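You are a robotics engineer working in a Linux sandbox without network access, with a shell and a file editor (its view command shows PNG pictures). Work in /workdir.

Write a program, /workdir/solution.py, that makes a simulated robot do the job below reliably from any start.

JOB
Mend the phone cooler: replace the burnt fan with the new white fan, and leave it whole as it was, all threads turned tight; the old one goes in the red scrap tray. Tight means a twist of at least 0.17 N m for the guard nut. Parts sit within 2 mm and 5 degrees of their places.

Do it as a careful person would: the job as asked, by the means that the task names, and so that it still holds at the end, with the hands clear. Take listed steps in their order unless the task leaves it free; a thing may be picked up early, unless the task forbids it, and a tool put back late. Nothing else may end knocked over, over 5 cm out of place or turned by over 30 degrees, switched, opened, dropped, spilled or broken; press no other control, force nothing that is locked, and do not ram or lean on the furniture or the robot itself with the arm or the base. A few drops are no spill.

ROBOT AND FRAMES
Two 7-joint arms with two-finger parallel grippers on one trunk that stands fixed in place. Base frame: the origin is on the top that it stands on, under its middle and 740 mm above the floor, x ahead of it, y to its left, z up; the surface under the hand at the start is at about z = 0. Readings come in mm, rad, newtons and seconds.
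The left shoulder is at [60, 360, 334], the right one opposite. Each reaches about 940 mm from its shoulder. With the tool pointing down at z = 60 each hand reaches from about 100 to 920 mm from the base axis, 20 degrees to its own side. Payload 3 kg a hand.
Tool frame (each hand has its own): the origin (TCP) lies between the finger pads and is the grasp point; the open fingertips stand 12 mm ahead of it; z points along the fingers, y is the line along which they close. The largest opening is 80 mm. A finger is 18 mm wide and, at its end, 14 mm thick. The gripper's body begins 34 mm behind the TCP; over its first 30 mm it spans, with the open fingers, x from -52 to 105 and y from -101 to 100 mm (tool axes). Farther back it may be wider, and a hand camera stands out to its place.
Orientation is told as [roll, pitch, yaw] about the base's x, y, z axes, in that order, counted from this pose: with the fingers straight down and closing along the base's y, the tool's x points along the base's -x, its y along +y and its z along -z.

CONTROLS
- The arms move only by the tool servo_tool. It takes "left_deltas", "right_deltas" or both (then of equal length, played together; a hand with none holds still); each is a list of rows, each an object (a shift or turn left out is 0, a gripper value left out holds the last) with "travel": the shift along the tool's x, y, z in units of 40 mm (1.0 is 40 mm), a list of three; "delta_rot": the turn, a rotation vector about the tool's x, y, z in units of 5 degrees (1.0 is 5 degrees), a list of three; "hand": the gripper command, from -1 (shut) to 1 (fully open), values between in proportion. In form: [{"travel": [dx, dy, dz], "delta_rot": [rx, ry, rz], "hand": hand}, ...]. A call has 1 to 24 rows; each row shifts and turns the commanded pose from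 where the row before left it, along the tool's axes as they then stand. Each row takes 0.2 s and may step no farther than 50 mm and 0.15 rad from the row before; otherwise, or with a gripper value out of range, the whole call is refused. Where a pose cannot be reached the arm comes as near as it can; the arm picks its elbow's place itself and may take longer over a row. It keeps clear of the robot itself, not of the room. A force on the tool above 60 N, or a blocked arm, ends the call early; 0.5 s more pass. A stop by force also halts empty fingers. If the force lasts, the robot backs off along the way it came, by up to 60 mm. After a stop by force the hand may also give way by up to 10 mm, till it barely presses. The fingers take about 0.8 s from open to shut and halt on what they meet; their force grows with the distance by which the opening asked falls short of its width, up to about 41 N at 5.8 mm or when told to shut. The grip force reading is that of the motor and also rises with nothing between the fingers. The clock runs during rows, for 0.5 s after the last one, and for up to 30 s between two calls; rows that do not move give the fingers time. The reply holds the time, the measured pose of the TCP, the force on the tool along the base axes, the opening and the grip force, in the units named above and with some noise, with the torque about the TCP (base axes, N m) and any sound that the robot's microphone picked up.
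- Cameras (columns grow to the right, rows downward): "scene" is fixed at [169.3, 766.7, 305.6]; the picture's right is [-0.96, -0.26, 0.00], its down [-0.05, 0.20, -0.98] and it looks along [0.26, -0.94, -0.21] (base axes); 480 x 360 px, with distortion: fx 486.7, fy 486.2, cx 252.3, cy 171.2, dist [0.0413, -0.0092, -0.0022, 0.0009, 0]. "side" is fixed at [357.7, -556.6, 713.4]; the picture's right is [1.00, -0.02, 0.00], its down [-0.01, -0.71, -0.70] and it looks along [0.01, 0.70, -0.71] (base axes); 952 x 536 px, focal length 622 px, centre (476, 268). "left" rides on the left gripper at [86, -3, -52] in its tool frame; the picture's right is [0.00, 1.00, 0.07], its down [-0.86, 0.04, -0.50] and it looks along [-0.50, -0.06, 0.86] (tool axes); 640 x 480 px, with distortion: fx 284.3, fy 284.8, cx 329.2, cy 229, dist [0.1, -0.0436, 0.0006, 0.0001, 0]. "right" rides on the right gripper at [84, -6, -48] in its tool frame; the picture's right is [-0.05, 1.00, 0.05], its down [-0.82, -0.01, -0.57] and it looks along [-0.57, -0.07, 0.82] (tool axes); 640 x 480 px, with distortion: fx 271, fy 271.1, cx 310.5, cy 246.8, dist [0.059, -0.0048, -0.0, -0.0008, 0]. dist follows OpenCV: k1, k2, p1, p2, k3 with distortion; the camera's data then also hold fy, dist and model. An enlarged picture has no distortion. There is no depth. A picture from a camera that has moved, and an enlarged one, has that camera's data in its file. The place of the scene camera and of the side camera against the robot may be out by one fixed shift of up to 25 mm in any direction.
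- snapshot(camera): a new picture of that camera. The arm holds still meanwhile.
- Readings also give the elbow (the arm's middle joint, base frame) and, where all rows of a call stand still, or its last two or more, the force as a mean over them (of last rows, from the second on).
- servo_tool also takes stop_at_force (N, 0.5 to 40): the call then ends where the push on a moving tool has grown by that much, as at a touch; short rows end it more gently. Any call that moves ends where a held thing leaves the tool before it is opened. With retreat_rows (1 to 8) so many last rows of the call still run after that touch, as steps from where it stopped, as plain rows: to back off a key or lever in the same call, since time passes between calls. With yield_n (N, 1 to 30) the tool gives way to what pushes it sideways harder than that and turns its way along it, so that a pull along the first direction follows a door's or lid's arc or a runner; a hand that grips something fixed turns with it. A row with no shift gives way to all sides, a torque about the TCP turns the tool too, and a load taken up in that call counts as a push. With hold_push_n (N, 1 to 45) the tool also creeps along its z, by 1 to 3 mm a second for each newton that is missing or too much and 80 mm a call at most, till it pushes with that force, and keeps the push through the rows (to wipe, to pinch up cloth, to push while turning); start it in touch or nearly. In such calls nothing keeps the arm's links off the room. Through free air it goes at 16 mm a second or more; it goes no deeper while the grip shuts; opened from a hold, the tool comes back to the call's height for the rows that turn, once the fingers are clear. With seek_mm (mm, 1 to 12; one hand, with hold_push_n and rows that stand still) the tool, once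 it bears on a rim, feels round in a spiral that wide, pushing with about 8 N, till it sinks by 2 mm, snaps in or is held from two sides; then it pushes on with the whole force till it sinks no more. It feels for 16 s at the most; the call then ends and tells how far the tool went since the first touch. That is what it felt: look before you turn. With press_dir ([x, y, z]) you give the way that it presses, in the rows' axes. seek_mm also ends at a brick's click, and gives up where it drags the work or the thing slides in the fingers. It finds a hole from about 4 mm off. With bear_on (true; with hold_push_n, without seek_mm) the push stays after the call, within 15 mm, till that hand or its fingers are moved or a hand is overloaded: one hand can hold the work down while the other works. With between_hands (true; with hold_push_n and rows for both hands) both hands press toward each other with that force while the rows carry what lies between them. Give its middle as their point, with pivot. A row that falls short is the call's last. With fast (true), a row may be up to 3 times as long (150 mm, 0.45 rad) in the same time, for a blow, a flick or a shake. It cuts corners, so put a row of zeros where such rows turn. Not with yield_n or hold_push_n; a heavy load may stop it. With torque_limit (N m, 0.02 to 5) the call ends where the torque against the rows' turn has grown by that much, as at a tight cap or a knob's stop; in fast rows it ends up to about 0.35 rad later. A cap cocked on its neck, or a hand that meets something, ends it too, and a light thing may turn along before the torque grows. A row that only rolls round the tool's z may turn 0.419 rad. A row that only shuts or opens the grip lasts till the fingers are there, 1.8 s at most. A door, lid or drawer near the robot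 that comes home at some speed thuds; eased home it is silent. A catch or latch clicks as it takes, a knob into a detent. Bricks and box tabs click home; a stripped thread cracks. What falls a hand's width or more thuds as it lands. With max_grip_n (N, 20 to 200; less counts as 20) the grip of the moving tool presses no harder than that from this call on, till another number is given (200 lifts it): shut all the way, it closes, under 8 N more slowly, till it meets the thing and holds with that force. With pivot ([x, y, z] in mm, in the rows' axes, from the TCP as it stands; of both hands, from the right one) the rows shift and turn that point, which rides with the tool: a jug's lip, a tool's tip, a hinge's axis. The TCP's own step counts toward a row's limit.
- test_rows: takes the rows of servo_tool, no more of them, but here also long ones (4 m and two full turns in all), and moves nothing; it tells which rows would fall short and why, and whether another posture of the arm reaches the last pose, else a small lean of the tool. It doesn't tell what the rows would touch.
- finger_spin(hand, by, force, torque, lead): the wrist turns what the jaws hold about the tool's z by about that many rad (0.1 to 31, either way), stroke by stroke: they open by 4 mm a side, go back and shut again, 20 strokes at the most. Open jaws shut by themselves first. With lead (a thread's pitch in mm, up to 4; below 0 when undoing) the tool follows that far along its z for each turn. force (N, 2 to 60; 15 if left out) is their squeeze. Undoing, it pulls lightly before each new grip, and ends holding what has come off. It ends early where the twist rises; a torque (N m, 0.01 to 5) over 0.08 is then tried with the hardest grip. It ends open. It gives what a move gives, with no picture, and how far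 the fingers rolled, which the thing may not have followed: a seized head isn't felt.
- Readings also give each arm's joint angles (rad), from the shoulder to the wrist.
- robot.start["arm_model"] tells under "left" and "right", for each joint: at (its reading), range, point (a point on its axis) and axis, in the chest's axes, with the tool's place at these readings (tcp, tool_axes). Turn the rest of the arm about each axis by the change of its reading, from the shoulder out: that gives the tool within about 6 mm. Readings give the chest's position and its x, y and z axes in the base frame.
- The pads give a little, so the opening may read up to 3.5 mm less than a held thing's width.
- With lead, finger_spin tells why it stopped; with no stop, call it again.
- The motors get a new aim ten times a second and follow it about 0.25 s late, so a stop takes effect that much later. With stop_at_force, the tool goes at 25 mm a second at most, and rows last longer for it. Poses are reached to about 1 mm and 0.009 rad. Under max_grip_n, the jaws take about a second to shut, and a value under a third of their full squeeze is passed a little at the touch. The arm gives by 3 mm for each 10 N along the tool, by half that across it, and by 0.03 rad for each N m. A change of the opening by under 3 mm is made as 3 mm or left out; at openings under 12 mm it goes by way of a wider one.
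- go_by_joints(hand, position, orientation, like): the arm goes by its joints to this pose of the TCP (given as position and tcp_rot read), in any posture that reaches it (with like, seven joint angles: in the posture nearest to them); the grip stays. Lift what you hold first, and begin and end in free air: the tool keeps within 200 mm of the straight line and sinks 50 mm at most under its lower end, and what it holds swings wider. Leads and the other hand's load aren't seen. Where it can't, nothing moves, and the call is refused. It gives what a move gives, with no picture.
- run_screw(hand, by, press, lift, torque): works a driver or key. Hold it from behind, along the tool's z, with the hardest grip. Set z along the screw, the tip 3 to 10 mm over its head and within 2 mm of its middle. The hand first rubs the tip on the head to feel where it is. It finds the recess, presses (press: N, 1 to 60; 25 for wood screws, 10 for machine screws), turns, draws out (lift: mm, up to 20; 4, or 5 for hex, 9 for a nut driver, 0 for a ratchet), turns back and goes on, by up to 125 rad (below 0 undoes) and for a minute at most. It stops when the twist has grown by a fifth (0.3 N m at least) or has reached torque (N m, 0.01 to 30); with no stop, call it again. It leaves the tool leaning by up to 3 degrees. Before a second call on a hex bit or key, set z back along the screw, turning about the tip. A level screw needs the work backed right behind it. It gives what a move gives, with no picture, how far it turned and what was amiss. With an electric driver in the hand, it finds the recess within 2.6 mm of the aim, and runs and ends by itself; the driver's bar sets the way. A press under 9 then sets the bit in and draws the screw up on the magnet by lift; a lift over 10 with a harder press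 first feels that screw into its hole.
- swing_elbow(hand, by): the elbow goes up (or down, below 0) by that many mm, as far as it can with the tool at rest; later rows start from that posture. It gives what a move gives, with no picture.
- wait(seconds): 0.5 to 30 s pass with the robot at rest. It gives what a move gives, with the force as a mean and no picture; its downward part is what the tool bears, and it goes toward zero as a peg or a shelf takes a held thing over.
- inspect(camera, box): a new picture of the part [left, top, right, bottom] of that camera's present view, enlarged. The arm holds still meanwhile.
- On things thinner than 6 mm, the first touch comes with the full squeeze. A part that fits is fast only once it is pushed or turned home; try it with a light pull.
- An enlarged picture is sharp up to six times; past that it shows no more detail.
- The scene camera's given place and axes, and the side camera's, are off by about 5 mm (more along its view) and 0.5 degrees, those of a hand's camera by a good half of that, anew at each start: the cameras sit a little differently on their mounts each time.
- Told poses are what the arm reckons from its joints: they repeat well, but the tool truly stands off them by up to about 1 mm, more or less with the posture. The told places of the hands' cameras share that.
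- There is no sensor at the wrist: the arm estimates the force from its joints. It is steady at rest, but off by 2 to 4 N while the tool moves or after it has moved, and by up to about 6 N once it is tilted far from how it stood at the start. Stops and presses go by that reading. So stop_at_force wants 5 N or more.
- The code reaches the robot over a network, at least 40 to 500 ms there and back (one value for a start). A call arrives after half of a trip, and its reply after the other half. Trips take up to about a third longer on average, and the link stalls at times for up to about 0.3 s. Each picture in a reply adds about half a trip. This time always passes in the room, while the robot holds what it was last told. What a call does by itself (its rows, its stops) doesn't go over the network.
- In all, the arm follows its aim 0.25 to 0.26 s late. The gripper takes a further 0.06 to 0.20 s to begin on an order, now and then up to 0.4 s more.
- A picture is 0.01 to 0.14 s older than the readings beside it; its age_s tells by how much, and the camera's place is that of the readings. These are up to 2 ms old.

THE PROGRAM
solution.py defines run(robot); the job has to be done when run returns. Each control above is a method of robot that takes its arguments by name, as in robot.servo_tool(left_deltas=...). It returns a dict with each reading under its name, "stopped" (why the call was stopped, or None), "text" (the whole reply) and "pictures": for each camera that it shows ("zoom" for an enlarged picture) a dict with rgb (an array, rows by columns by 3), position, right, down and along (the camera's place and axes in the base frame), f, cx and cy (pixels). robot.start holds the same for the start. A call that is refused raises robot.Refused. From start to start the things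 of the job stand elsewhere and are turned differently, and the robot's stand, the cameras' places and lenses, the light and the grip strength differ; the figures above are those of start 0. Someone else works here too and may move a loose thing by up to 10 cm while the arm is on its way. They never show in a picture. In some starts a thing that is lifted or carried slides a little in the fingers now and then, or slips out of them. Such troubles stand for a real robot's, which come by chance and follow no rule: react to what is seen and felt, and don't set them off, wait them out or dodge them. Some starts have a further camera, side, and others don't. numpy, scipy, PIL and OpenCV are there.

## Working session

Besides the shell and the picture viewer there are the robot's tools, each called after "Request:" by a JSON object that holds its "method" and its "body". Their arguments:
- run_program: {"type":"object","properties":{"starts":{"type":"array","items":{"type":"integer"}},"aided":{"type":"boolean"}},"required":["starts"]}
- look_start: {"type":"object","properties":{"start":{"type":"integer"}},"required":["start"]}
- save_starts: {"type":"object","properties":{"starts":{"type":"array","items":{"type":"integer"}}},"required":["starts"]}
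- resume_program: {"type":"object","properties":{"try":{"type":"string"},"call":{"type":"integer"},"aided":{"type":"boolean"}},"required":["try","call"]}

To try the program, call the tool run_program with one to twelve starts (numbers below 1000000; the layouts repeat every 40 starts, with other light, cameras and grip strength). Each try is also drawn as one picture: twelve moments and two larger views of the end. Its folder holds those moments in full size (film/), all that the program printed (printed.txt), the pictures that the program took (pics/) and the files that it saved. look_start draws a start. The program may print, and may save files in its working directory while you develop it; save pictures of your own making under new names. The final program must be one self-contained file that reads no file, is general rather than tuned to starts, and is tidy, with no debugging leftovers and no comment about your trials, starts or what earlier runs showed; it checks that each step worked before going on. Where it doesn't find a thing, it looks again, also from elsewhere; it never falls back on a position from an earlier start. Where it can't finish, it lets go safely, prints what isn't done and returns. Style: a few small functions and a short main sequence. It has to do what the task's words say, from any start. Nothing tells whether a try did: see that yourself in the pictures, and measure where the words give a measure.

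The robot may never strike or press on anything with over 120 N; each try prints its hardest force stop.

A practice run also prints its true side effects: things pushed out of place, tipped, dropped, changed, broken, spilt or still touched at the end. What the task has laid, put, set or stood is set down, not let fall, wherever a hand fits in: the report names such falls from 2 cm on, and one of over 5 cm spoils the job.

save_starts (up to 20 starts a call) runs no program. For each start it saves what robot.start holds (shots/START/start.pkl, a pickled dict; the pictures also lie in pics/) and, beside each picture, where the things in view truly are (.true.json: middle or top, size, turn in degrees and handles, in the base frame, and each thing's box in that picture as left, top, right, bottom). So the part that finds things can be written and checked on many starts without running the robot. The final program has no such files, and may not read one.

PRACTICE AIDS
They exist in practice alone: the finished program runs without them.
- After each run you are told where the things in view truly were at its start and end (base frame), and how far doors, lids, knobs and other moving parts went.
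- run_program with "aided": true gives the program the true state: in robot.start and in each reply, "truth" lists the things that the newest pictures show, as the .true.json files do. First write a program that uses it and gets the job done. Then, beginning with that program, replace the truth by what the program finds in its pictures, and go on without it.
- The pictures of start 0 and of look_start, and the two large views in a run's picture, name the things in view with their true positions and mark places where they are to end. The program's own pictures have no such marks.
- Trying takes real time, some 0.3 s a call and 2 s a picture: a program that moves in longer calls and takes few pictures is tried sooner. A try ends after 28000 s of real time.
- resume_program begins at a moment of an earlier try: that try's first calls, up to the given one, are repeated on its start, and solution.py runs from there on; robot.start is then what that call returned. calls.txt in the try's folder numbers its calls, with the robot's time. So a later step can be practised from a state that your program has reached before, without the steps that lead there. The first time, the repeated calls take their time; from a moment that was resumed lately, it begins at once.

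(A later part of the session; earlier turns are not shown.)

```bash
cd /workdir && cat solution.py
```

```text
"""Mend the phone cooler: swap its burnt fan for the white one.

The cooler is a stack on the threaded post of a square foot: heat sink, fan, shroud, guard and
nut. Shroud and guard are handled as one cover unless they come apart. A square nest on the green
mat keeps the foot from turning. The left hand does the work, and finds each part by fitting its
edges to the hand camera's picture.
Lengths are in mm. A pose is x, y, z and then the turns about x, y and z.
"""
import cv2
import numpy as np
from numpy.linalg import norm
from scipy.spatial.transform import Rotation

UP = np.array([0.0, 0.0, 1.0])
FINGERS_DOWN = Rotation.from_euler('y', np.pi)
FINGERTIP = 12.3                # ahead of the TCP
HOVER = 85                      # height of the empty hand over the mat
LEFT_SHOULDER, RIGHT_SHOULDER = np.array([[60.0, 360.0], [60.0, -360.0]])
LOOKOUTS = [(300, 60, 330), (250, -110, 300), (250, 150, 300)]
FLOOR_PLAN = np.mgrid[60:560:2, -440:560:2, 0:1][..., 0].transpose(1, 2, 0).astype(float)
ALL, NEAR = (0, 180), (0, 70)      # arcs, in degrees from the camera's side
FAIR_FIT, CLEAR_FIT = 0.24, 0.35
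TIGHT_TWIST, FIRM_TWIST = 0.19, 0.42        # N m; the job asks for 0.17


class Trouble(Exception):
    """A step did not work."""


def require(condition, complaint):
    if not condition:
        raise Trouble(complaint)


def rotation(poses):
    return Rotation.from_euler('XYZ', poses[..., 3:])


def tilt(pose):
    return np.degrees(norm(pose[3:5]))


def at_height(place, z):
    return np.array([place[0], place[1], z])


def within_reach(place):
    """The nearest place to this one that keeps the left hand clear of both shoulders."""
    spot = place[:2]
    for shoulder, radii in ((LEFT_SHOULDER, [215, 236, 255, 268]),
                            (RIGHT_SHOULDER, [175, 185, 205, 215])):
        least = np.interp(place[2], [20, 50, 80, 110], radii)
        spot = shoulder + (spot - shoulder) * max(1, least / norm(spot - shoulder))
    return at_height(spot, place[2])


def plan_distance(place):
    return norm(FLOOR_PLAN[..., :2] - place[:2], axis=2)


def depth_inside(mask):
    """For each cell of the floor plan, its distance from the outside of the mask."""
    return 2 * cv2.distanceTransform(np.uint8(mask), cv2.DIST_L2, 5)


def largest_patch(mask):
    """The rectangle round the largest patch of a mask, as a mask."""
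    mask = cv2.morphologyEx(np.uint8(mask), cv2.MORPH_OPEN, np.ones((3, 3), np.uint8))
    patches = cv2.findContours(mask, cv2.RETR_EXTERNAL, cv2.CHAIN_APPROX_SIMPLE)[0]
    require(patches, 'the mat or the tray is not in sight')
    corners = cv2.boxPoints(cv2.minAreaRect(max(patches, key=cv2.contourArea)))
    return cv2.fillConvexPoly(0 * mask, np.int32(corners.round()), 1) > 0


def circles(*edges):
    """Points and tangents along level arcs, each given as (radius, height, arc)."""
    rows = []
    for radius, z, (first, last) in edges:
        count = int((last - first) / 180 * (8 + 0.6 * radius))
        half = np.radians(first + (last - first) * (np.arange(count) + 0.5) / count)
        rows += [[radius * np.cos(a), radius * np.sin(a), z, -np.sin(a), np.cos(a), 0]
                 for a in (*half, *-half)]
    return rows


def squares(*edges):
    """Points and tangents along level squares, each given as (half the side, height)."""
    return [[half * c - t * s, half * s + t * c, z, -s, c, 0]
            for half, z in edges for c, s in ((1, 0), (0, 1), (-1, 0), (0, -1))
            for t in np.linspace(6 - half, half - 6, 16)]


class Part:
    """A part at its nominal size. Its pose and its edges count from the middle of its top."""

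    def __init__(self, name, edges, width, height, top, depth=0, warm=False, square=False):
        self.name, self.edges, self.width, self.height = name, np.array(edges), width, height
        self.top = top          # over the mat, in the whole cooler
        self.depth = depth      # how far down its side the fingers take it
        self.warm = warm        # red or brown
        self.square = square
        self.pose = None        # where it was last seen

    def scale(self, factor):
        for size in ('edges', 'width', 'height', 'top', 'depth'):
            setattr(self, size, getattr(self, size) * factor)


class View:
    """One undistorted picture, and the fitting of parts to it."""

    def __init__(self, picture, shift):
        self.eye = np.array(picture['position']) + shift
        self.axes = np.array([picture['right'], picture['down'], picture['along']])
        self.focal, self.centre = picture['f'], np.array([picture['cx'], picture['cy']])
        self.log_rgb = np.log(np.float32(picture['rgb']) + 20)
        self.cast = np.median((self.log_rgb - self.log_rgb[..., 1:2])[::4, ::4], axis=(0, 1))
        self.fields = {}

    def project(self, points):
        seen = (points - self.eye) @ self.axes.T
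        return np.float32(seen[..., :2] / seen[..., 2:] * self.focal + self.centre)

    def colours(self, points):
        """Red, green and blue at a grid of points, less the picture's colour cast."""
        colours = cv2.remap(self.log_rgb, self.project(points), None, cv2.INTER_LINEAR)
        return (colours - self.cast).transpose(2, 0, 1)

    def edge_field(self, blur):
        """Edge directions as doubled angles, faint edges weighing nearly as much as bold ones."""
        if blur not in self.fields:
            gy, gx = np.gradient(cv2.GaussianBlur(self.log_rgb, (0, 0), blur), axis=(0, 1))
            strength = np.sqrt((gx * gx + gy * gy).sum(2)) + 1e-9
            window = np.ones((2 * int(2 * blur) + 1,) * 2, np.uint8)
            boldest = cv2.GaussianBlur(cv2.dilate(strength, window), (0, 0), blur) + 0.04 / blur
            field = np.dstack([(gx * gx - gy * gy).sum(2), 2 * (gx * gy).sum(2)])
            self.fields[blur] = np.float32(field / (strength * boldest)[..., None])
        return self.fields[blur]

    def match(self, part, poses, blur):
        """How well the part's edges lie on the picture's at each pose, from -1 to 1."""
        if not part.square:
            toward = self.eye - poses[:, :3]
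            poses = np.c_[poses[:, :5], np.arctan2(toward[:, 1], toward[:, 0])]
        turn = rotation(poses).inv().as_matrix()
        points = part.edges[:, :3] @ turn + poses[:, None, :3]
        pixels = self.project(points)
        tx, ty = (self.project(points + part.edges[:, 3:] @ turn) - pixels).T
        cos, sin = cv2.remap(self.edge_field(blur), pixels, None, cv2.INTER_LINEAR).T
        return ((cos * (ty * ty - tx * tx) - 2 * sin * tx * ty) / (tx * tx + ty * ty)).mean(0)

    def fit(self, part, guess, spread):
        """The best pose within about spread of the guess, and its match, coarse to fine."""
        random = np.random.default_rng(0)
        ray, radius = guess[:3] - self.eye, part.width / 2
        moves = np.vstack([np.diag([1, 1, 1] + [1 / radius] * 3), [*ray / radius, 0, 0, 0]])
        moves *= np.sign(spread)
        poses = guess + random.uniform(-1, 1, (5000, 6)) ** [1, 1, 1, 5, 5, 1] * spread
        for mm in (0.8, 0.8, 0.8, 0.5, 0.5, 0.3, 0.3, 0.2, 0.2, 0.12, 0.12, 0.07, 0.04, 0.02):
            scores = self.match(part, poses, max(1.0, mm * self.focal / norm(ray)))
            best = poses[np.argsort(-scores)[:int(5 + 60 * mm)]]
            jolts = 0.6 * mm * random.normal(size=(600, len(moves))) @ moves
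            poses = np.vstack([best, random.choice(best, 600) + jolts])
        return best[0], scores.max()

    def warm_share(self, places, radius):
        """The share of red or brown on a level ring round each place."""
        r, _, b = self.colours(places[:, None] + np.array(circles((radius, 0, ALL)))[:, :3])
        return (r - b > 0.25).mean(1)

    def vent_contrast(self, cover, pose):
        """How plainly the shroud's ring of 30 vents shows on the near side of the cover."""
        toward = self.eye - pose[:3]
        angles = np.arctan2(toward[1], toward[0]) + np.radians(np.arange(-48, 48))
        ring = pose[:3] + np.c_[np.cos(angles), np.sin(angles), 0 * angles] * cover.width / 2
        r, g, _ = self.colours(ring - np.linspace(0.5, 1, 5)[:, None, None] * cover.height * UP)
        return abs((g - r) @ np.exp(30j * angles)).max() / 48


class Arm:
    """One arm. Its yaw is kept within -270 to 90 degrees, where the wrist can follow."""

    def __init__(self, robot, side, reply):
        self.robot, self.side, self.reply = robot, side, reply
        self.aim = self.pose
        self.yaw = 0.0
        self.load = None        # the part that it holds
        self.hold = None        # the TCP less the top of that part

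    @property
    def pose(self):
        angles = Rotation.from_euler('xyz', self.reply[self.side + '_tcp_rot']).as_euler('XYZ')
        angles[2] -= 2 * np.pi * (angles[2] > np.pi / 2)
        return np.r_[self.reply[self.side + '_position'], angles]

    @property
    def place(self):
        return self.pose[:3]

    @property
    def load_top(self):
        return self.place - self.hold

    @property
    def torque(self):
        return self.reply[self.side + '_ft_torque'][2]

    def send(self, rows, aim, **limits):
        """Play rows that lead to the aim, keep track of it, and tell whether they were stopped."""
        self.reply = self.robot.servo_tool(**{self.side + '_deltas': rows}, **limits)
        stopped = bool(self.reply['stopped'])
        way = aim - self.aim
        if stopped and way.any():
            aim = self.aim + way * ((self.pose - self.aim) @ way) / (way @ way)
        error = self.pose - aim
        astray = abs(error) > [2, 2, 2, 0.02, 0.02, 0.02]
        self.aim = aim + error * np.where(astray, 1, [0.15, 0.15, 0.15, 0, 0, 0])
        return stopped

    def move(self, place, lean=(0, 0), step=40, **limits):
        """Go straight to the place; tell whether something stopped the arm."""
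        goal = np.r_[within_reach(place), lean, self.yaw]
        way = goal - self.aim
        count = int(max(norm(way[:3]) / step, norm(way[3:]) / 0.13)) + 1
        path = np.linspace(self.aim, goal, count + 1)
        tools = rotation(path) * FINGERS_DOWN
        shifts = tools[:-1].inv().apply(way[:3] / count) / 40
        turns = (tools[:-1].inv() * tools[1:]).as_rotvec(degrees=True) / 5
        rows = [{'travel': s, 'delta_rot': t} for s, t in zip(shifts.tolist(), turns.tolist())]
        return any(self.send(rows[i:i + 24], path[min(i + 24, count)], **limits)
                   for i in range(0, count, 24))

    def go(self, place, step=40):
        require(not self.move(place, step=step), f'the arm was stopped: {self.reply["stopped"]}')

    def travel(self, place):
        """Up, across and down to the place."""
        level = max(self.aim[2], place[2])
        for corner, step in ((at_height(self.aim, level), 8 if self.load else 25),
                             (at_height(place, level), 12 if self.load else 40), (place, 30)):
            if norm(corner - self.aim[:3]) > 1:
                self.go(corner, step)

    def touch(self, place, force=8, step=1.5):
        """Creep to the place; tell whether the hand met something."""
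        return self.move(place, step=step, stop_at_force=force)

    def feel_for_hole(self):
        """Circle with a light push till the held part sinks in, and follow it down."""
        self.send([{}] * 2, self.aim, hold_push_n=8, seek_mm=2)
        self.aim[:3] = self.place
        self.touch(self.place - 8 * UP)

    def turn(self, yaw, step=0.4, **limits):
        """Roll the hand on the spot; tell whether something stopped it."""
        angle, self.yaw = self.aim[5] - yaw, yaw
        count = int(abs(angle) / step) + 1
        rows = [{'delta_rot': [0, 0, np.degrees(angle / count) / 5]}] * count
        return self.send(rows, np.r_[self.aim[:5], yaw], **limits)

    def grip(self, opening):
        self.send([{'hand': min(opening, 80) / 40 - 1}], self.aim)
        return self.reply[self.side + '_opening']


class Camera:
    """The camera on an arm's hand."""

    def __init__(self, arm):
        self.arm = arm
        self.shift = np.zeros(3)        # its true place less its told place, in the hand's axes
        self.start_view = View(arm.robot.start['pictures'][arm.side], 0)
        self.start_pose = arm.pose
        self.view = None                # the newest picture

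    @property
    def eye(self):
        told = rotation(self.start_pose).inv().apply(self.start_view.eye - self.start_pose[:3])
        return self.arm.place + rotation(self.arm.pose).apply(told + self.shift)

    def look(self, points=None):
        """A new picture, enlarged round the points if any are given."""
        self.arm.send([{}], self.arm.aim)
        pose, box = self.arm.pose, [0, 0, 640, 480]
        if points is not None:
            as_at_start = rotation(self.start_pose) * rotation(pose).inv()
            pixels = self.start_view.project(
                as_at_start.apply(points - pose[:3]) + self.start_pose[:3])
            box = [*np.clip(pixels.min(0), 0, [600, 440]), *np.clip(pixels.max(0), 40, box[2:])]
        reply = self.arm.robot.inspect(camera=self.arm.side, box=[int(side) for side in box])
        self.view = View(reply['pictures']['zoom'], rotation(pose).apply(self.shift))
        return self.view


class Bench:
    """The things on the mat, and the ways to find them."""

    def __init__(self, robot):
        self.arm = Arm(robot, 'left', robot.start)
        self.camera = Camera(self.arm)
        fan = circles((23.5, -0.5, ALL), (23, 0, ALL), (22, -0.5, ALL), (23.5, -8.4, NEAR),
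                      (9, -0.7, ALL), (8.3, 0, ALL), (4, 0, ALL), (3.3, -0.7, ALL))
        rim = circles((29, -0.7, ALL), (28.3, 0, ALL))
        cover = rim + circles((27.1, 0, ALL), (26.4, -0.7, ALL), (29, -7.3, NEAR),
                              (29, -30.3, NEAR))
        shroud = rim + circles((21, 0, ALL), (20.3, -1.3, ALL), (29, -2.7, NEAR), (29, -22.3, NEAR))
        nut = circles((12, -0.7, ALL), (11.3, 0, ALL), (4, 0, ALL), (3.3, -0.7, ALL))
        sink = circles((9.25, 0, ALL), (4, 0, NEAR), (25, -5, NEAR))
        sink += [[x, y, 0, x / 18, y / 18, 0] for x, y, *_ in circles((18, 0, ALL))]
        self.burnt = Part('burnt fan', fan, 47, 9, 26, depth=6.3, warm=True)
        self.white = Part('white fan', fan, 47, 9, 26, depth=6.3)
        self.shroud = Part('shroud', shroud, 58, 23, 29, depth=14)
        self.cover = Part('cover', cover, 58, 31, 37, depth=17)
        self.nut = Part('nut', nut, 24, 12, 49, depth=9.3, warm=True)
        self.sink = Part('heat sink', sink, 50, 17, 17)
        self.foot = Part('foot', squares((29, -31.7), (29, -36.3)), 58, 37, 37, square=True)
        self.nest = Part('nest', squares((50, 0), (29.8, 0)), 100, 5, 5, square=True)
        self.parts = [part for part in vars(self).values() if isinstance(part, Part)]
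        self.mat = 10.0         # its height, rough until it is measured
        self.doubt = 50         # how far that height and the camera's may be out
        self.area = None        # the cells of the floor plan on and beside the mat
< truncated lines 322-430 >
...e held part to above the place, clear of the post."""
        lowest = max(self.arm.hold[2] + self.arm.load.height, FINGERTIP)
        self.arm.travel(at_height(place, self.mat + self.nut.top + 2 + lowest))

    def peer_at(self, place):
        """Carry the held part past the place, so that the camera sees under it."""
        self.carry(place[:3] + rotation(self.arm.pose).apply([40, 0, 0]))

    def lower(self, goal):
        """Lower the held part till it bears; tell how far its top stays above the goal."""
        arm = self.arm
        held = self.measure(arm.load, arm.load_top, wide=8, deep=8)
        if held is not None:
            arm.hold = arm.place - held[:3]
        arm.go(at_height(goal + arm.hold, arm.aim[2]))
        arm.touch(goal + arm.hold - arm.load.height * UP)
        return (arm.load_top - goal)[2]

    def release(self):
        part, self.arm.load = self.arm.load, None
        part.pose = np.r_[self.arm.load_top, 0, 0, 0]
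        self.arm.grip(part.width + 12)
        self.arm.go(at_height(self.arm.aim, self.mat + HOVER), step=10)

    def set_aside(self):
        """Set the held part down on a free place of the mat."""
        for _ in range(4):
            spot = self.free_spot(self.arm.load)
            self.carry(spot)
            if self.lower(spot) < 4:
                break
            self.bare &= plan_distance(spot) > 30
        self.release()

    def let_go(self):
        """Empty the hand safely and lift it."""
        if self.arm.load and self.arm.grip(0) > 10:
            self.set_aside()
        self.arm.load = None
        self.arm.grip(self.arm.reply['left_opening'] + 12)
        self.arm.yaw = self.arm.pose[5]
        self.arm.move(at_height(self.arm.aim, max(self.arm.aim[2], self.mat + HOVER)), step=10)
        self.arm.turn(0)

    def sits(self, part, pose):
        """Whether the part lies level at its height in the cooler."""
        return abs(pose[2] - self.mat - part.top) < 1.5 and tilt(pose) < 3

    def calibrate(self):
        """Get the cooler's size and the camera's true place from four views of the cover."""
        above = at_height(self.locate(self.cover), self.mat + HOVER)
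        terms, eyes = [], []
        for aside, yaw in ((45, 0), (-45, 0), (0, -np.pi / 2), (0, -np.pi)):
            self.arm.go(above + [0, aside, 0])
            self.arm.turn(yaw)
            pose = self.measure(self.cover, self.cover.pose, wide=18)
            require(pose is not None, 'lost sight of the cooler')
            hand_axes = rotation(self.arm.pose).as_matrix()
            terms.append(np.c_[np.eye(3), -hand_axes[:, :2], self.camera.eye - pose[:3]])
            eyes.append(self.camera.eye)
        self.arm.turn(0)
        found, misfit = np.linalg.lstsq(np.vstack(terms), np.concatenate(eyes), rcond=None)[:2]
        require(misfit[0] < 3, 'the views of the cooler disagree')
        self.cover.pose[:3] = found[:3]
        self.camera.shift[:2] += found[3:5]
        for part in self.parts:
            part.scale(found[5])

    def feel_height(self):
        """Touch the nut to correct the heights that the camera gives, and measure the nest."""
        self.nut.pose = self.cover.pose + [0, 0, self.nut.height, 0, 0, 0]
        top = self.locate(self.nut)[:3] + FINGERTIP * UP
        self.arm.grip(0)
        self.arm.touch(top + 9 * UP, step=4)
        require(self.arm.touch(top - 12 * UP, force=7, step=0.8), 'did not feel the nut')
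        self.camera.shift[2] += self.arm.place[2] - top[2]
        self.mat, self.doubt = self.locate(self.nest)[2] - self.nest.top, 3.5

    def find_foot(self):
        """The cover's pose with the yaw of the square foot under it."""
        pose = self.locate(self.cover).copy()
        pose[5] = (self.nest if self.foot.pose is None else self.foot).pose[5]
        outline = circles((0.75 * self.foot.width, -self.cover.height, ALL))
        view = self.camera.look(pose[:3] + np.array(outline)[:, :3])
        self.foot.pose = view.fit(self.foot, pose, [0, 0, 0, 0, 0, np.pi / 4])[0]
        self.nut.pose = pose + [0, 0, self.nut.height, 0, 0, 0]
        return self.foot.pose

    def move_cooler(self, goal):
        """Carry the whole cooler by its nut, low over the mat, to a pose of its foot."""
        self.pick(self.nut)
        rise = self.nut.pose[2] - self.foot.pose[2]
        level = self.arm.place[2] + 14
        self.arm.load = None
        self.arm.go(at_height(self.arm.aim, level), step=4)
        self.arm.yaw += goal[5] - self.foot.pose[5]
        self.arm.go(at_height(goal, level), step=15)
        self.arm.load = self.nut
        self.lower(goal[:3] + rise * UP)
        self.release()
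        self.cover.pose, self.foot.pose = goal.copy(), goal.copy()
        miss = self.find_foot() - goal
        require(norm(miss[:3]) < 3, 'the cooler does not stand where it should')

    def nest_cooler(self):
        """Stand the cooler in the nest, unless it is there already."""
        seat = self.locate(self.nest) + [0, 0, self.foot.top - self.nest.top, 0, 0, 0]
        miss = self.find_foot() - seat
        if self.home is None:
            self.home = self.foot.pose - [0, 0, self.mat, 0, 0, 0]
        if norm(miss[:3]) > 2.5 or tilt(miss) > 2.5:
            self.move_cooler(seat)
            self.feel_height()
            self.find_foot()
        self.mat = self.cover.pose[2] - self.cover.top

    def return_cooler(self):
        """Put the cooler back where it stood, if it has been taken far from there."""
        away = self.find_foot() - self.home
        if norm(away[:2]) > 40 or abs(away[5]) > np.radians(25):
            self.move_cooler(self.home + [0, 0, self.mat, 0, 0, 0])

    def nut_gap(self):
        """How far the nut stands above its seat."""
        pose = self.measure(self.nut, self.nut.pose, wide=6, deep=6)
        require(pose is not None, 'lost sight of the nut')
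        self.nut.pose = pose
        return pose[2] - self.mat - self.nut.top

    def grip_nut(self, yaw):
        """Take a fresh grip of the nut on the post."""
        self.arm.grip(self.nut.width + 12)
        self.arm.turn(yaw)
        height = self.grasp_point(self.nut, self.nut.pose)[2]
        require(not self.arm.touch(at_height(self.nest.pose, height), step=5), 'the nut is blocked')
        require(abs(self.arm.grip(0) - self.nut.width + 1) < 3, 'missed the nut')

    def nut_lifts_off(self):
        """Raise the held nut by stages; if the cooler comes along, set it down again."""
        start = self.arm.aim[:3]
        for lift in (3.5, 8):
            self.arm.go(start + lift * UP, step=2)
            cover = self.measure(self.cover, self.cover.pose, wide=6, deep=8)
            if cover is None or cover[2] - self.cover.pose[2] > 0.3 * lift:
                self.arm.touch(start)
                return False
        return True

    def undo_nut(self):
        """Unscrew the nut by half turns and set it aside."""
        if self.locate(self.nut)[2] < self.mat + self.cover.top:
            return
        self.nest_cooler()
        self.nut_gap()
        for stroke in range(30):
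            self.grip_nut(-np.pi)
            self.arm.turn(0)
            gap = self.nut_gap()
            if (gap > 5 or stroke > 10) and self.nut_lifts_off():
                self.thread = gap
                self.arm.load, self.arm.hold = self.nut, (FINGERTIP - self.nut.depth) * UP
                self.set_aside()
                return
        raise Trouble('the nut does not come off')

    def check_bare(self, part):
        """See that the part is now the top of the stack."""
        part.pose = at_height(self.nest.pose, self.mat + part.top)
        require(self.sits(part, self.locate(part)), f'the {part.name} does not sit right')

    def clear_away(self, part):
        """Set the part aside if it is on the cooler or close to it."""
        if norm((self.locate(part) - self.nest.pose)[:2]) < 70:
            self.pick(part)
            self.set_aside()

    def cover_is_whole(self):
        """Whether the shroud is under the guard."""
        pose = self.locate(self.cover)
        return self.camera.view.vent_contrast(self.cover, pose) > 0.06

    def remove_cover(self):
        """Set guard and shroud aside, together or one after the other."""
        self.clear_away(self.cover)
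        if not self.cover_is_whole():
            self.clear_away(self.shroud)
        self.check_bare(self.burnt)

    def scrap_fan(self):
        """Set the burnt fan down in the middle of the tray."""
        floor = self.find_tray()
        self.pick(self.burnt)
        self.peer_at(floor)
        require(self.camera.look().warm_share(floor[None], 36)[0] > 0.9, 'the tray has moved')
        self.carry(floor)
        require(self.lower(floor + self.burnt.height * UP) < 12, 'something is in the tray')
        self.release()
        require(norm(self.locate(self.burnt)[:2] - floor[:2]) < 35, 'the fan is not in the tray')

    def on_post(self, part):
        return norm((self.locate(self.nest) - self.locate(part))[:2]) < 4

    def mount(self, part, below, gap=4):
        """Thread the part over the post, down to within the gap of the part below it."""
        if below.pose is None:
            self.check_bare(below)
        self.pick(part)
        self.peer_at(below.pose)
        below.pose = self.measure(below, below.pose, wide=8, deep=6)
        require(below.pose is not None, 'the cooler has moved')
        post = below.pose
        if norm((post - self.nest.pose)[:2]) < 3:
            post = (post + self.nest.pose) / 2
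        self.carry(post)
        if self.lower(at_height(post, self.mat + part.top)) > gap:
            self.arm.feel_for_hole()
            require(self.arm.load_top[2] < self.mat + max(part.top + gap, self.nut.top),
                    f'the {part.name} does not go over the post')
        self.release()

    def fit(self, part, below):
        """Mount the part, push on its rim with both fingertips, and see that it sits."""
        if not (self.on_post(part) and self.sits(part, part.pose)):
            self.mount(part, below)
        top = self.locate(part)[:3] + FINGERTIP * UP
        self.arm.grip(part.width - 14)
        self.arm.go(top + 5 * UP, step=12)
        self.arm.touch(top - 12 * UP, force=22, step=1)
        require(self.sits(part, self.locate(part)), f'the {part.name} does not sit right')

    def fit_fan(self):
        self.fit(self.white, self.sink)

    def fit_cover(self):
        """Fit shroud and guard, together or one after the other."""
        if self.cover_is_whole():
            self.fit(self.cover, self.white)
        else:
            self.clear_away(self.cover)
            self.fit(self.shroud, self.white)
            self.fit(self.cover, self.shroud)
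        require(self.cover_is_whole(), 'the shroud is missing')

    def fit_nut(self):
        """Set the nut squarely on the start of the thread."""
        if not self.on_post(self.nut):
            self.mount(self.nut, self.cover, gap=self.thread + 1.2)
            require(self.on_post(self.nut), 'the nut is not on the post')
        if tilt(self.nut.pose) > 4:
            self.undo_nut()
            raise Trouble('the nut was not square on the post')

    def level_cover(self):
        """If the cover has been jolted askew, squeeze it upright from one side, then the other."""
        for yaw in (0, -np.pi / 2, 0):
            if self.sits(self.cover, self.locate(self.cover)):
                return
            self.arm.turn(yaw)
            self.arm.grip(self.cover.width + 14)
            self.arm.touch(self.grasp_point(self.cover, self.cover.pose), step=4)
            self.arm.grip(0)
            self.arm.grip(self.cover.width + 14)
        raise Trouble('the cover does not sit right')

    def screw_down(self, stroke):
        """Give the held nut up to half a turn and let go; return the angle and the last twist.

        Each move leaves an offset in the torque reading, so the twist is its drop on letting go.
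        The strokes vary in length, as slipping fingers give their full twist only at a corner.
        """
        self.arm.turn(-2.9 + 0.1 * (stroke % 5), step=0.18, torque_limit=FIRM_TWIST)
        self.arm.turn(self.arm.aim[5] - 0.2, step=0.11)
        angle, loaded = -self.arm.yaw, self.arm.torque
        self.arm.grip(self.nut.width + 12)
        twist = loaded - self.arm.torque
        self.arm.turn(0)
        return angle, twist

    def tighten_nut(self):
        """Screw the nut down till it twice bears a firm twist, or the fingers only slip on it."""
        self.level_cover()
        gap, twists, turned_on_seat = self.nut_gap(), [0], 0
        for stroke in range(45):
            self.grip_nut(0)
            if gap > 5.5:
                self.arm.touch(self.arm.aim[:3] - 6 * UP)
            angle, twist = self.screw_down(stroke)
            gap = self.nut_gap()
            seated = gap < 1.2
            twists = (twists if seated else twists[-1:]) + [twist]
            turned_on_seat += angle * seated
            borne_twice = sorted(twists)[-2]
            if borne_twice > (FIRM_TWIST if turned_on_seat < 5 * np.pi else TIGHT_TWIST):
                require(seated, 'the nut jams above its seat')
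                print(f'The nut bears a twist of {borne_twice:.2f} N m.')
                return
        raise Trouble('the nut does not get tight')

    def make_room(self):
        """Raise both hands and put the idle one to the side."""
        idle_arm = Arm(self.arm.robot, 'right', self.arm.reply)
        for arm in (idle_arm, self.arm):
            arm.travel(np.array([380, arm.place[1], 380]))
        idle_arm.travel(np.array([380, -520, 380]))

    def withdraw(self):
        self.let_go()
        self.arm.go(at_height(self.arm.aim, 220))


def attempt(job, step):
    """Try a step up to five times; tell whether it worked."""
    for failures in range(5):
        try:
            if failures:
                job.let_go()
            step()
            return True
        except (Trouble, job.arm.robot.Refused) as trouble:
            print(f'Trouble: {trouble}')
    return False


def run(robot):
    job = Job(robot)
    steps = [('make room', job.make_room),
             ('find the cooler', job.calibrate),
             ('find the nest', job.feel_height),
             ('stand it in its nest', job.nest_cooler),
             ('take off the nut', job.undo_nut),
             ('take off the cover', job.remove_cover),
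             ('scrap the burnt fan', job.scrap_fan),
             ('fit the white fan', job.fit_fan),
             ('refit the cover', job.fit_cover),
             ('put the nut on', job.fit_nut),
             ('tighten the nut', job.tighten_nut),
             ('put the cooler back', job.return_cooler)]
    while steps and attempt(job, steps[0][1]):
        steps.pop(0)
    attempt(job, job.withdraw)
    print('Not done: ' + ', '.join(name for name, _ in steps) if steps else 'The cooler is mended.')
```

View /workdir/runs/053_start50002/film.png

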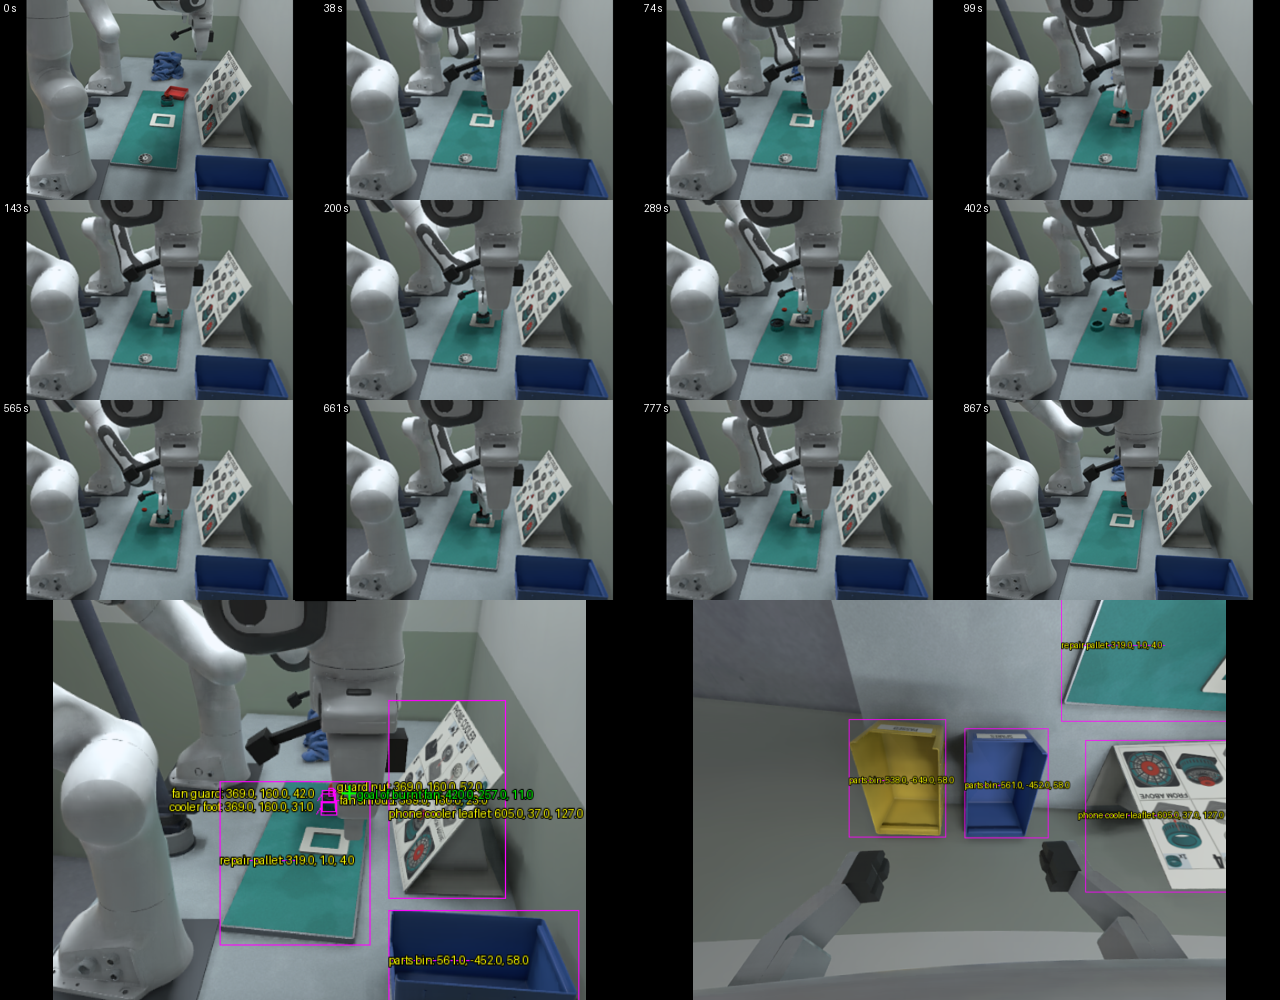

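```bash
cd /workdir && for d in runs/053_*; do echo "== $d $(cmp -s $d/solution.py solution.py && echo same)"; cat $d/printed.txt; done; echo; grep -n -i "left the tool\|stopped" runs/053_start50002/calls.txt | cut -c1-220 | head -60; wc -l runs/053_start50002/calls.txt; head -20 runs/053_start50002/calls.txt | cut -c1-250
```

```text
== runs/053_start50001 same
The nut bears a twist of 0.51 N m.
The cooler is mended.
== runs/053_start50002 same
Trouble: the cover does not sit right
Trouble: the arm was stopped: stopped in row 5 (left hand): the held thing left the tool; the commanded pose is now the measured one
The nut bears a twist of 0.43 N m.
The cooler is mended.
== runs/053_start50005 same
The nut bears a twist of 0.43 N m.
The cooler is mended.
== runs/053_start50010 same
The nut bears a twist of 0.55 N m.
The cooler is mended.
== runs/053_start50013 same
The nut bears a twist of 0.52 N m.
The cooler is mended.
== runs/053_start50016 same
The nut bears a twist of 0.29 N m.
The cooler is mended.
== runs/053_start50018 same
The nut bears a twist of 0.54 N m.
The cooler is mended.
== runs/053_start50023 same
The nut bears a twist of 0.46 N m.
The cooler is mended.
== runs/053_start50026 same
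The nut bears a twist of 0.50 N m.
The cooler is mended.
== runs/053_start50029 same
The nut bears a twist of 0.53 N m.
The cooler is mended.
== runs/053_start50035 same
The nut bears a twist of 0.27 N m.
The cooler is mended.
== runs/053_start50038 same
The nut bears a twist of 0.45 N m.
The cooler is mended.

691 runs/053_start50002/calls.txt
1 1.2 s servo_tool
2 2.4 s servo_tool
3 3.2 s servo_tool
4 4.1 s servo_tool
5 8.3 s servo_tool
6 9.1 s servo_tool
7 11.8 s servo_tool
8 12.8 s servo_tool
9 13.6 s servo_tool
10 13.7 s inspect
11 16.5 s servo_tool
12 16.6 s inspect
13 18.2 s servo_tool
14 20.5 s servo_tool
15 21.3 s servo_tool
16 21.4 s inspect
17 22.9 s servo_tool
18 23.7 s servo_tool
19 24.5 s servo_tool
20 24.6 s inspect
```

```bash
cd /workdir && python3 - <<'E'
import glob,os,re
from PIL import Image, ImageDraw
d='runs/053_start50002'
t={int(l.split()[0]):float(l.split()[1]) for l in open(d+'/calls.txt') if l[0].isdigit()}
insp=[int(l.split()[0]) for l in open(d+'/calls.txt') if 'inspect' in l]
fs=sorted(glob.glob(d+'/pics/*zoom*.png')+glob.glob(d+'/pics/*zoom*.jpg'))
print(len(fs),len(insp),fs[:3],fs[-3:])
sel=[(f,t[c]) for f,c in zip(fs,insp) if 400<t[c]<620]
print(len(sel))
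W,H=200,170
cols=8
im=Image.new('RGB',(cols*W,((len(sel)+cols-1)//cols)*H))
for i,(f,tt) in enumerate(sel):
    p=Image.open(f).convert('RGB'); p.thumbnail((W,H))
    ImageDraw.Draw(p).text((2,2),f'{os.path.basename(f)[:4]} {tt:.0f}s',fill=(255,255,0))
    im.paste(p,((i%cols)*W,(i//cols)*H))
im.save('/tmp/sheet_50002.png')
E
```

```text
128 128 ['runs/053_start50002/pics/012_zoom.png', 'runs/053_start50002/pics/014_zoom.png', 'runs/053_start50002/pics/019_zoom.png'] ['runs/053_start50002/pics/732_zoom.png', 'runs/053_start50002/pics/738_zoom.png', 'runs/053_start50002/pics/741_zoom.png']
31
```

View /tmp/sheet_50002.png

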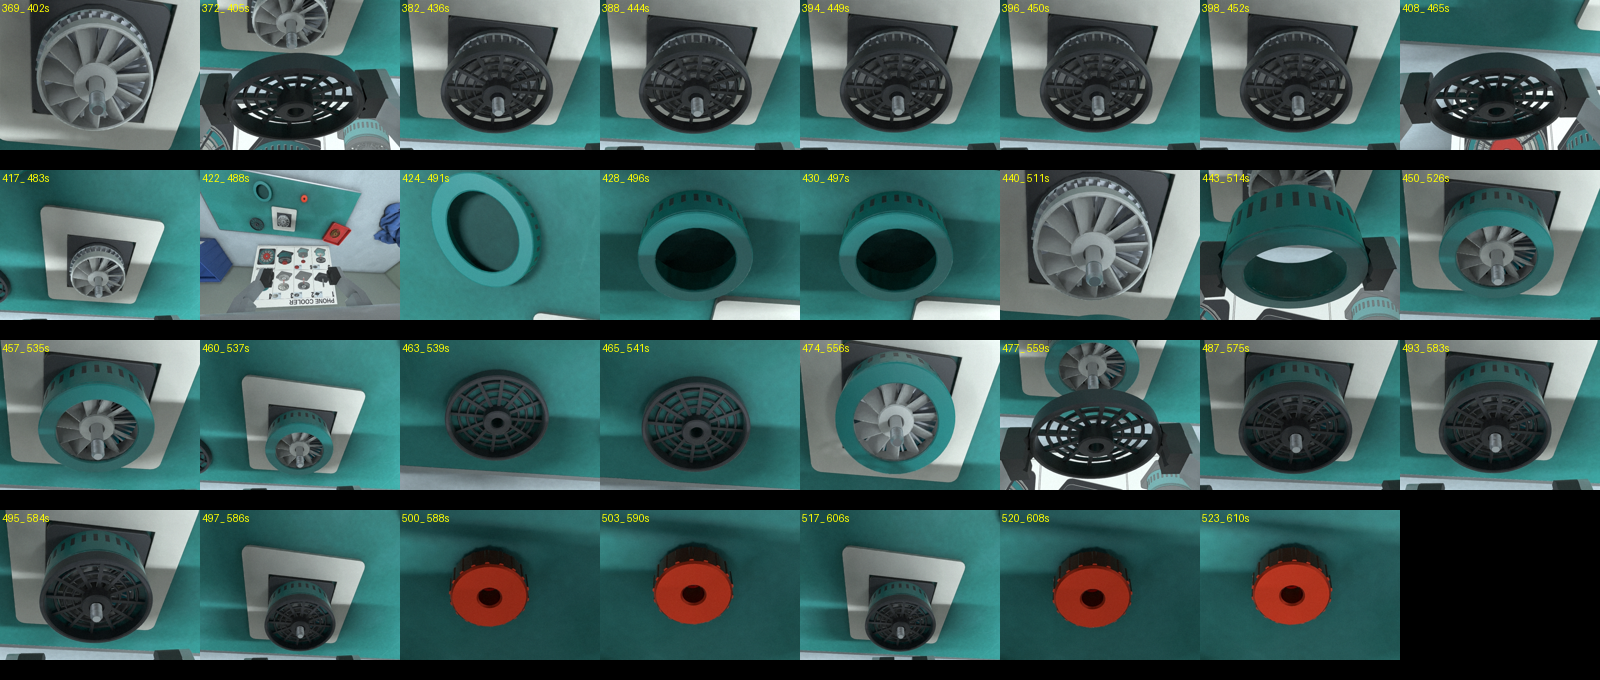

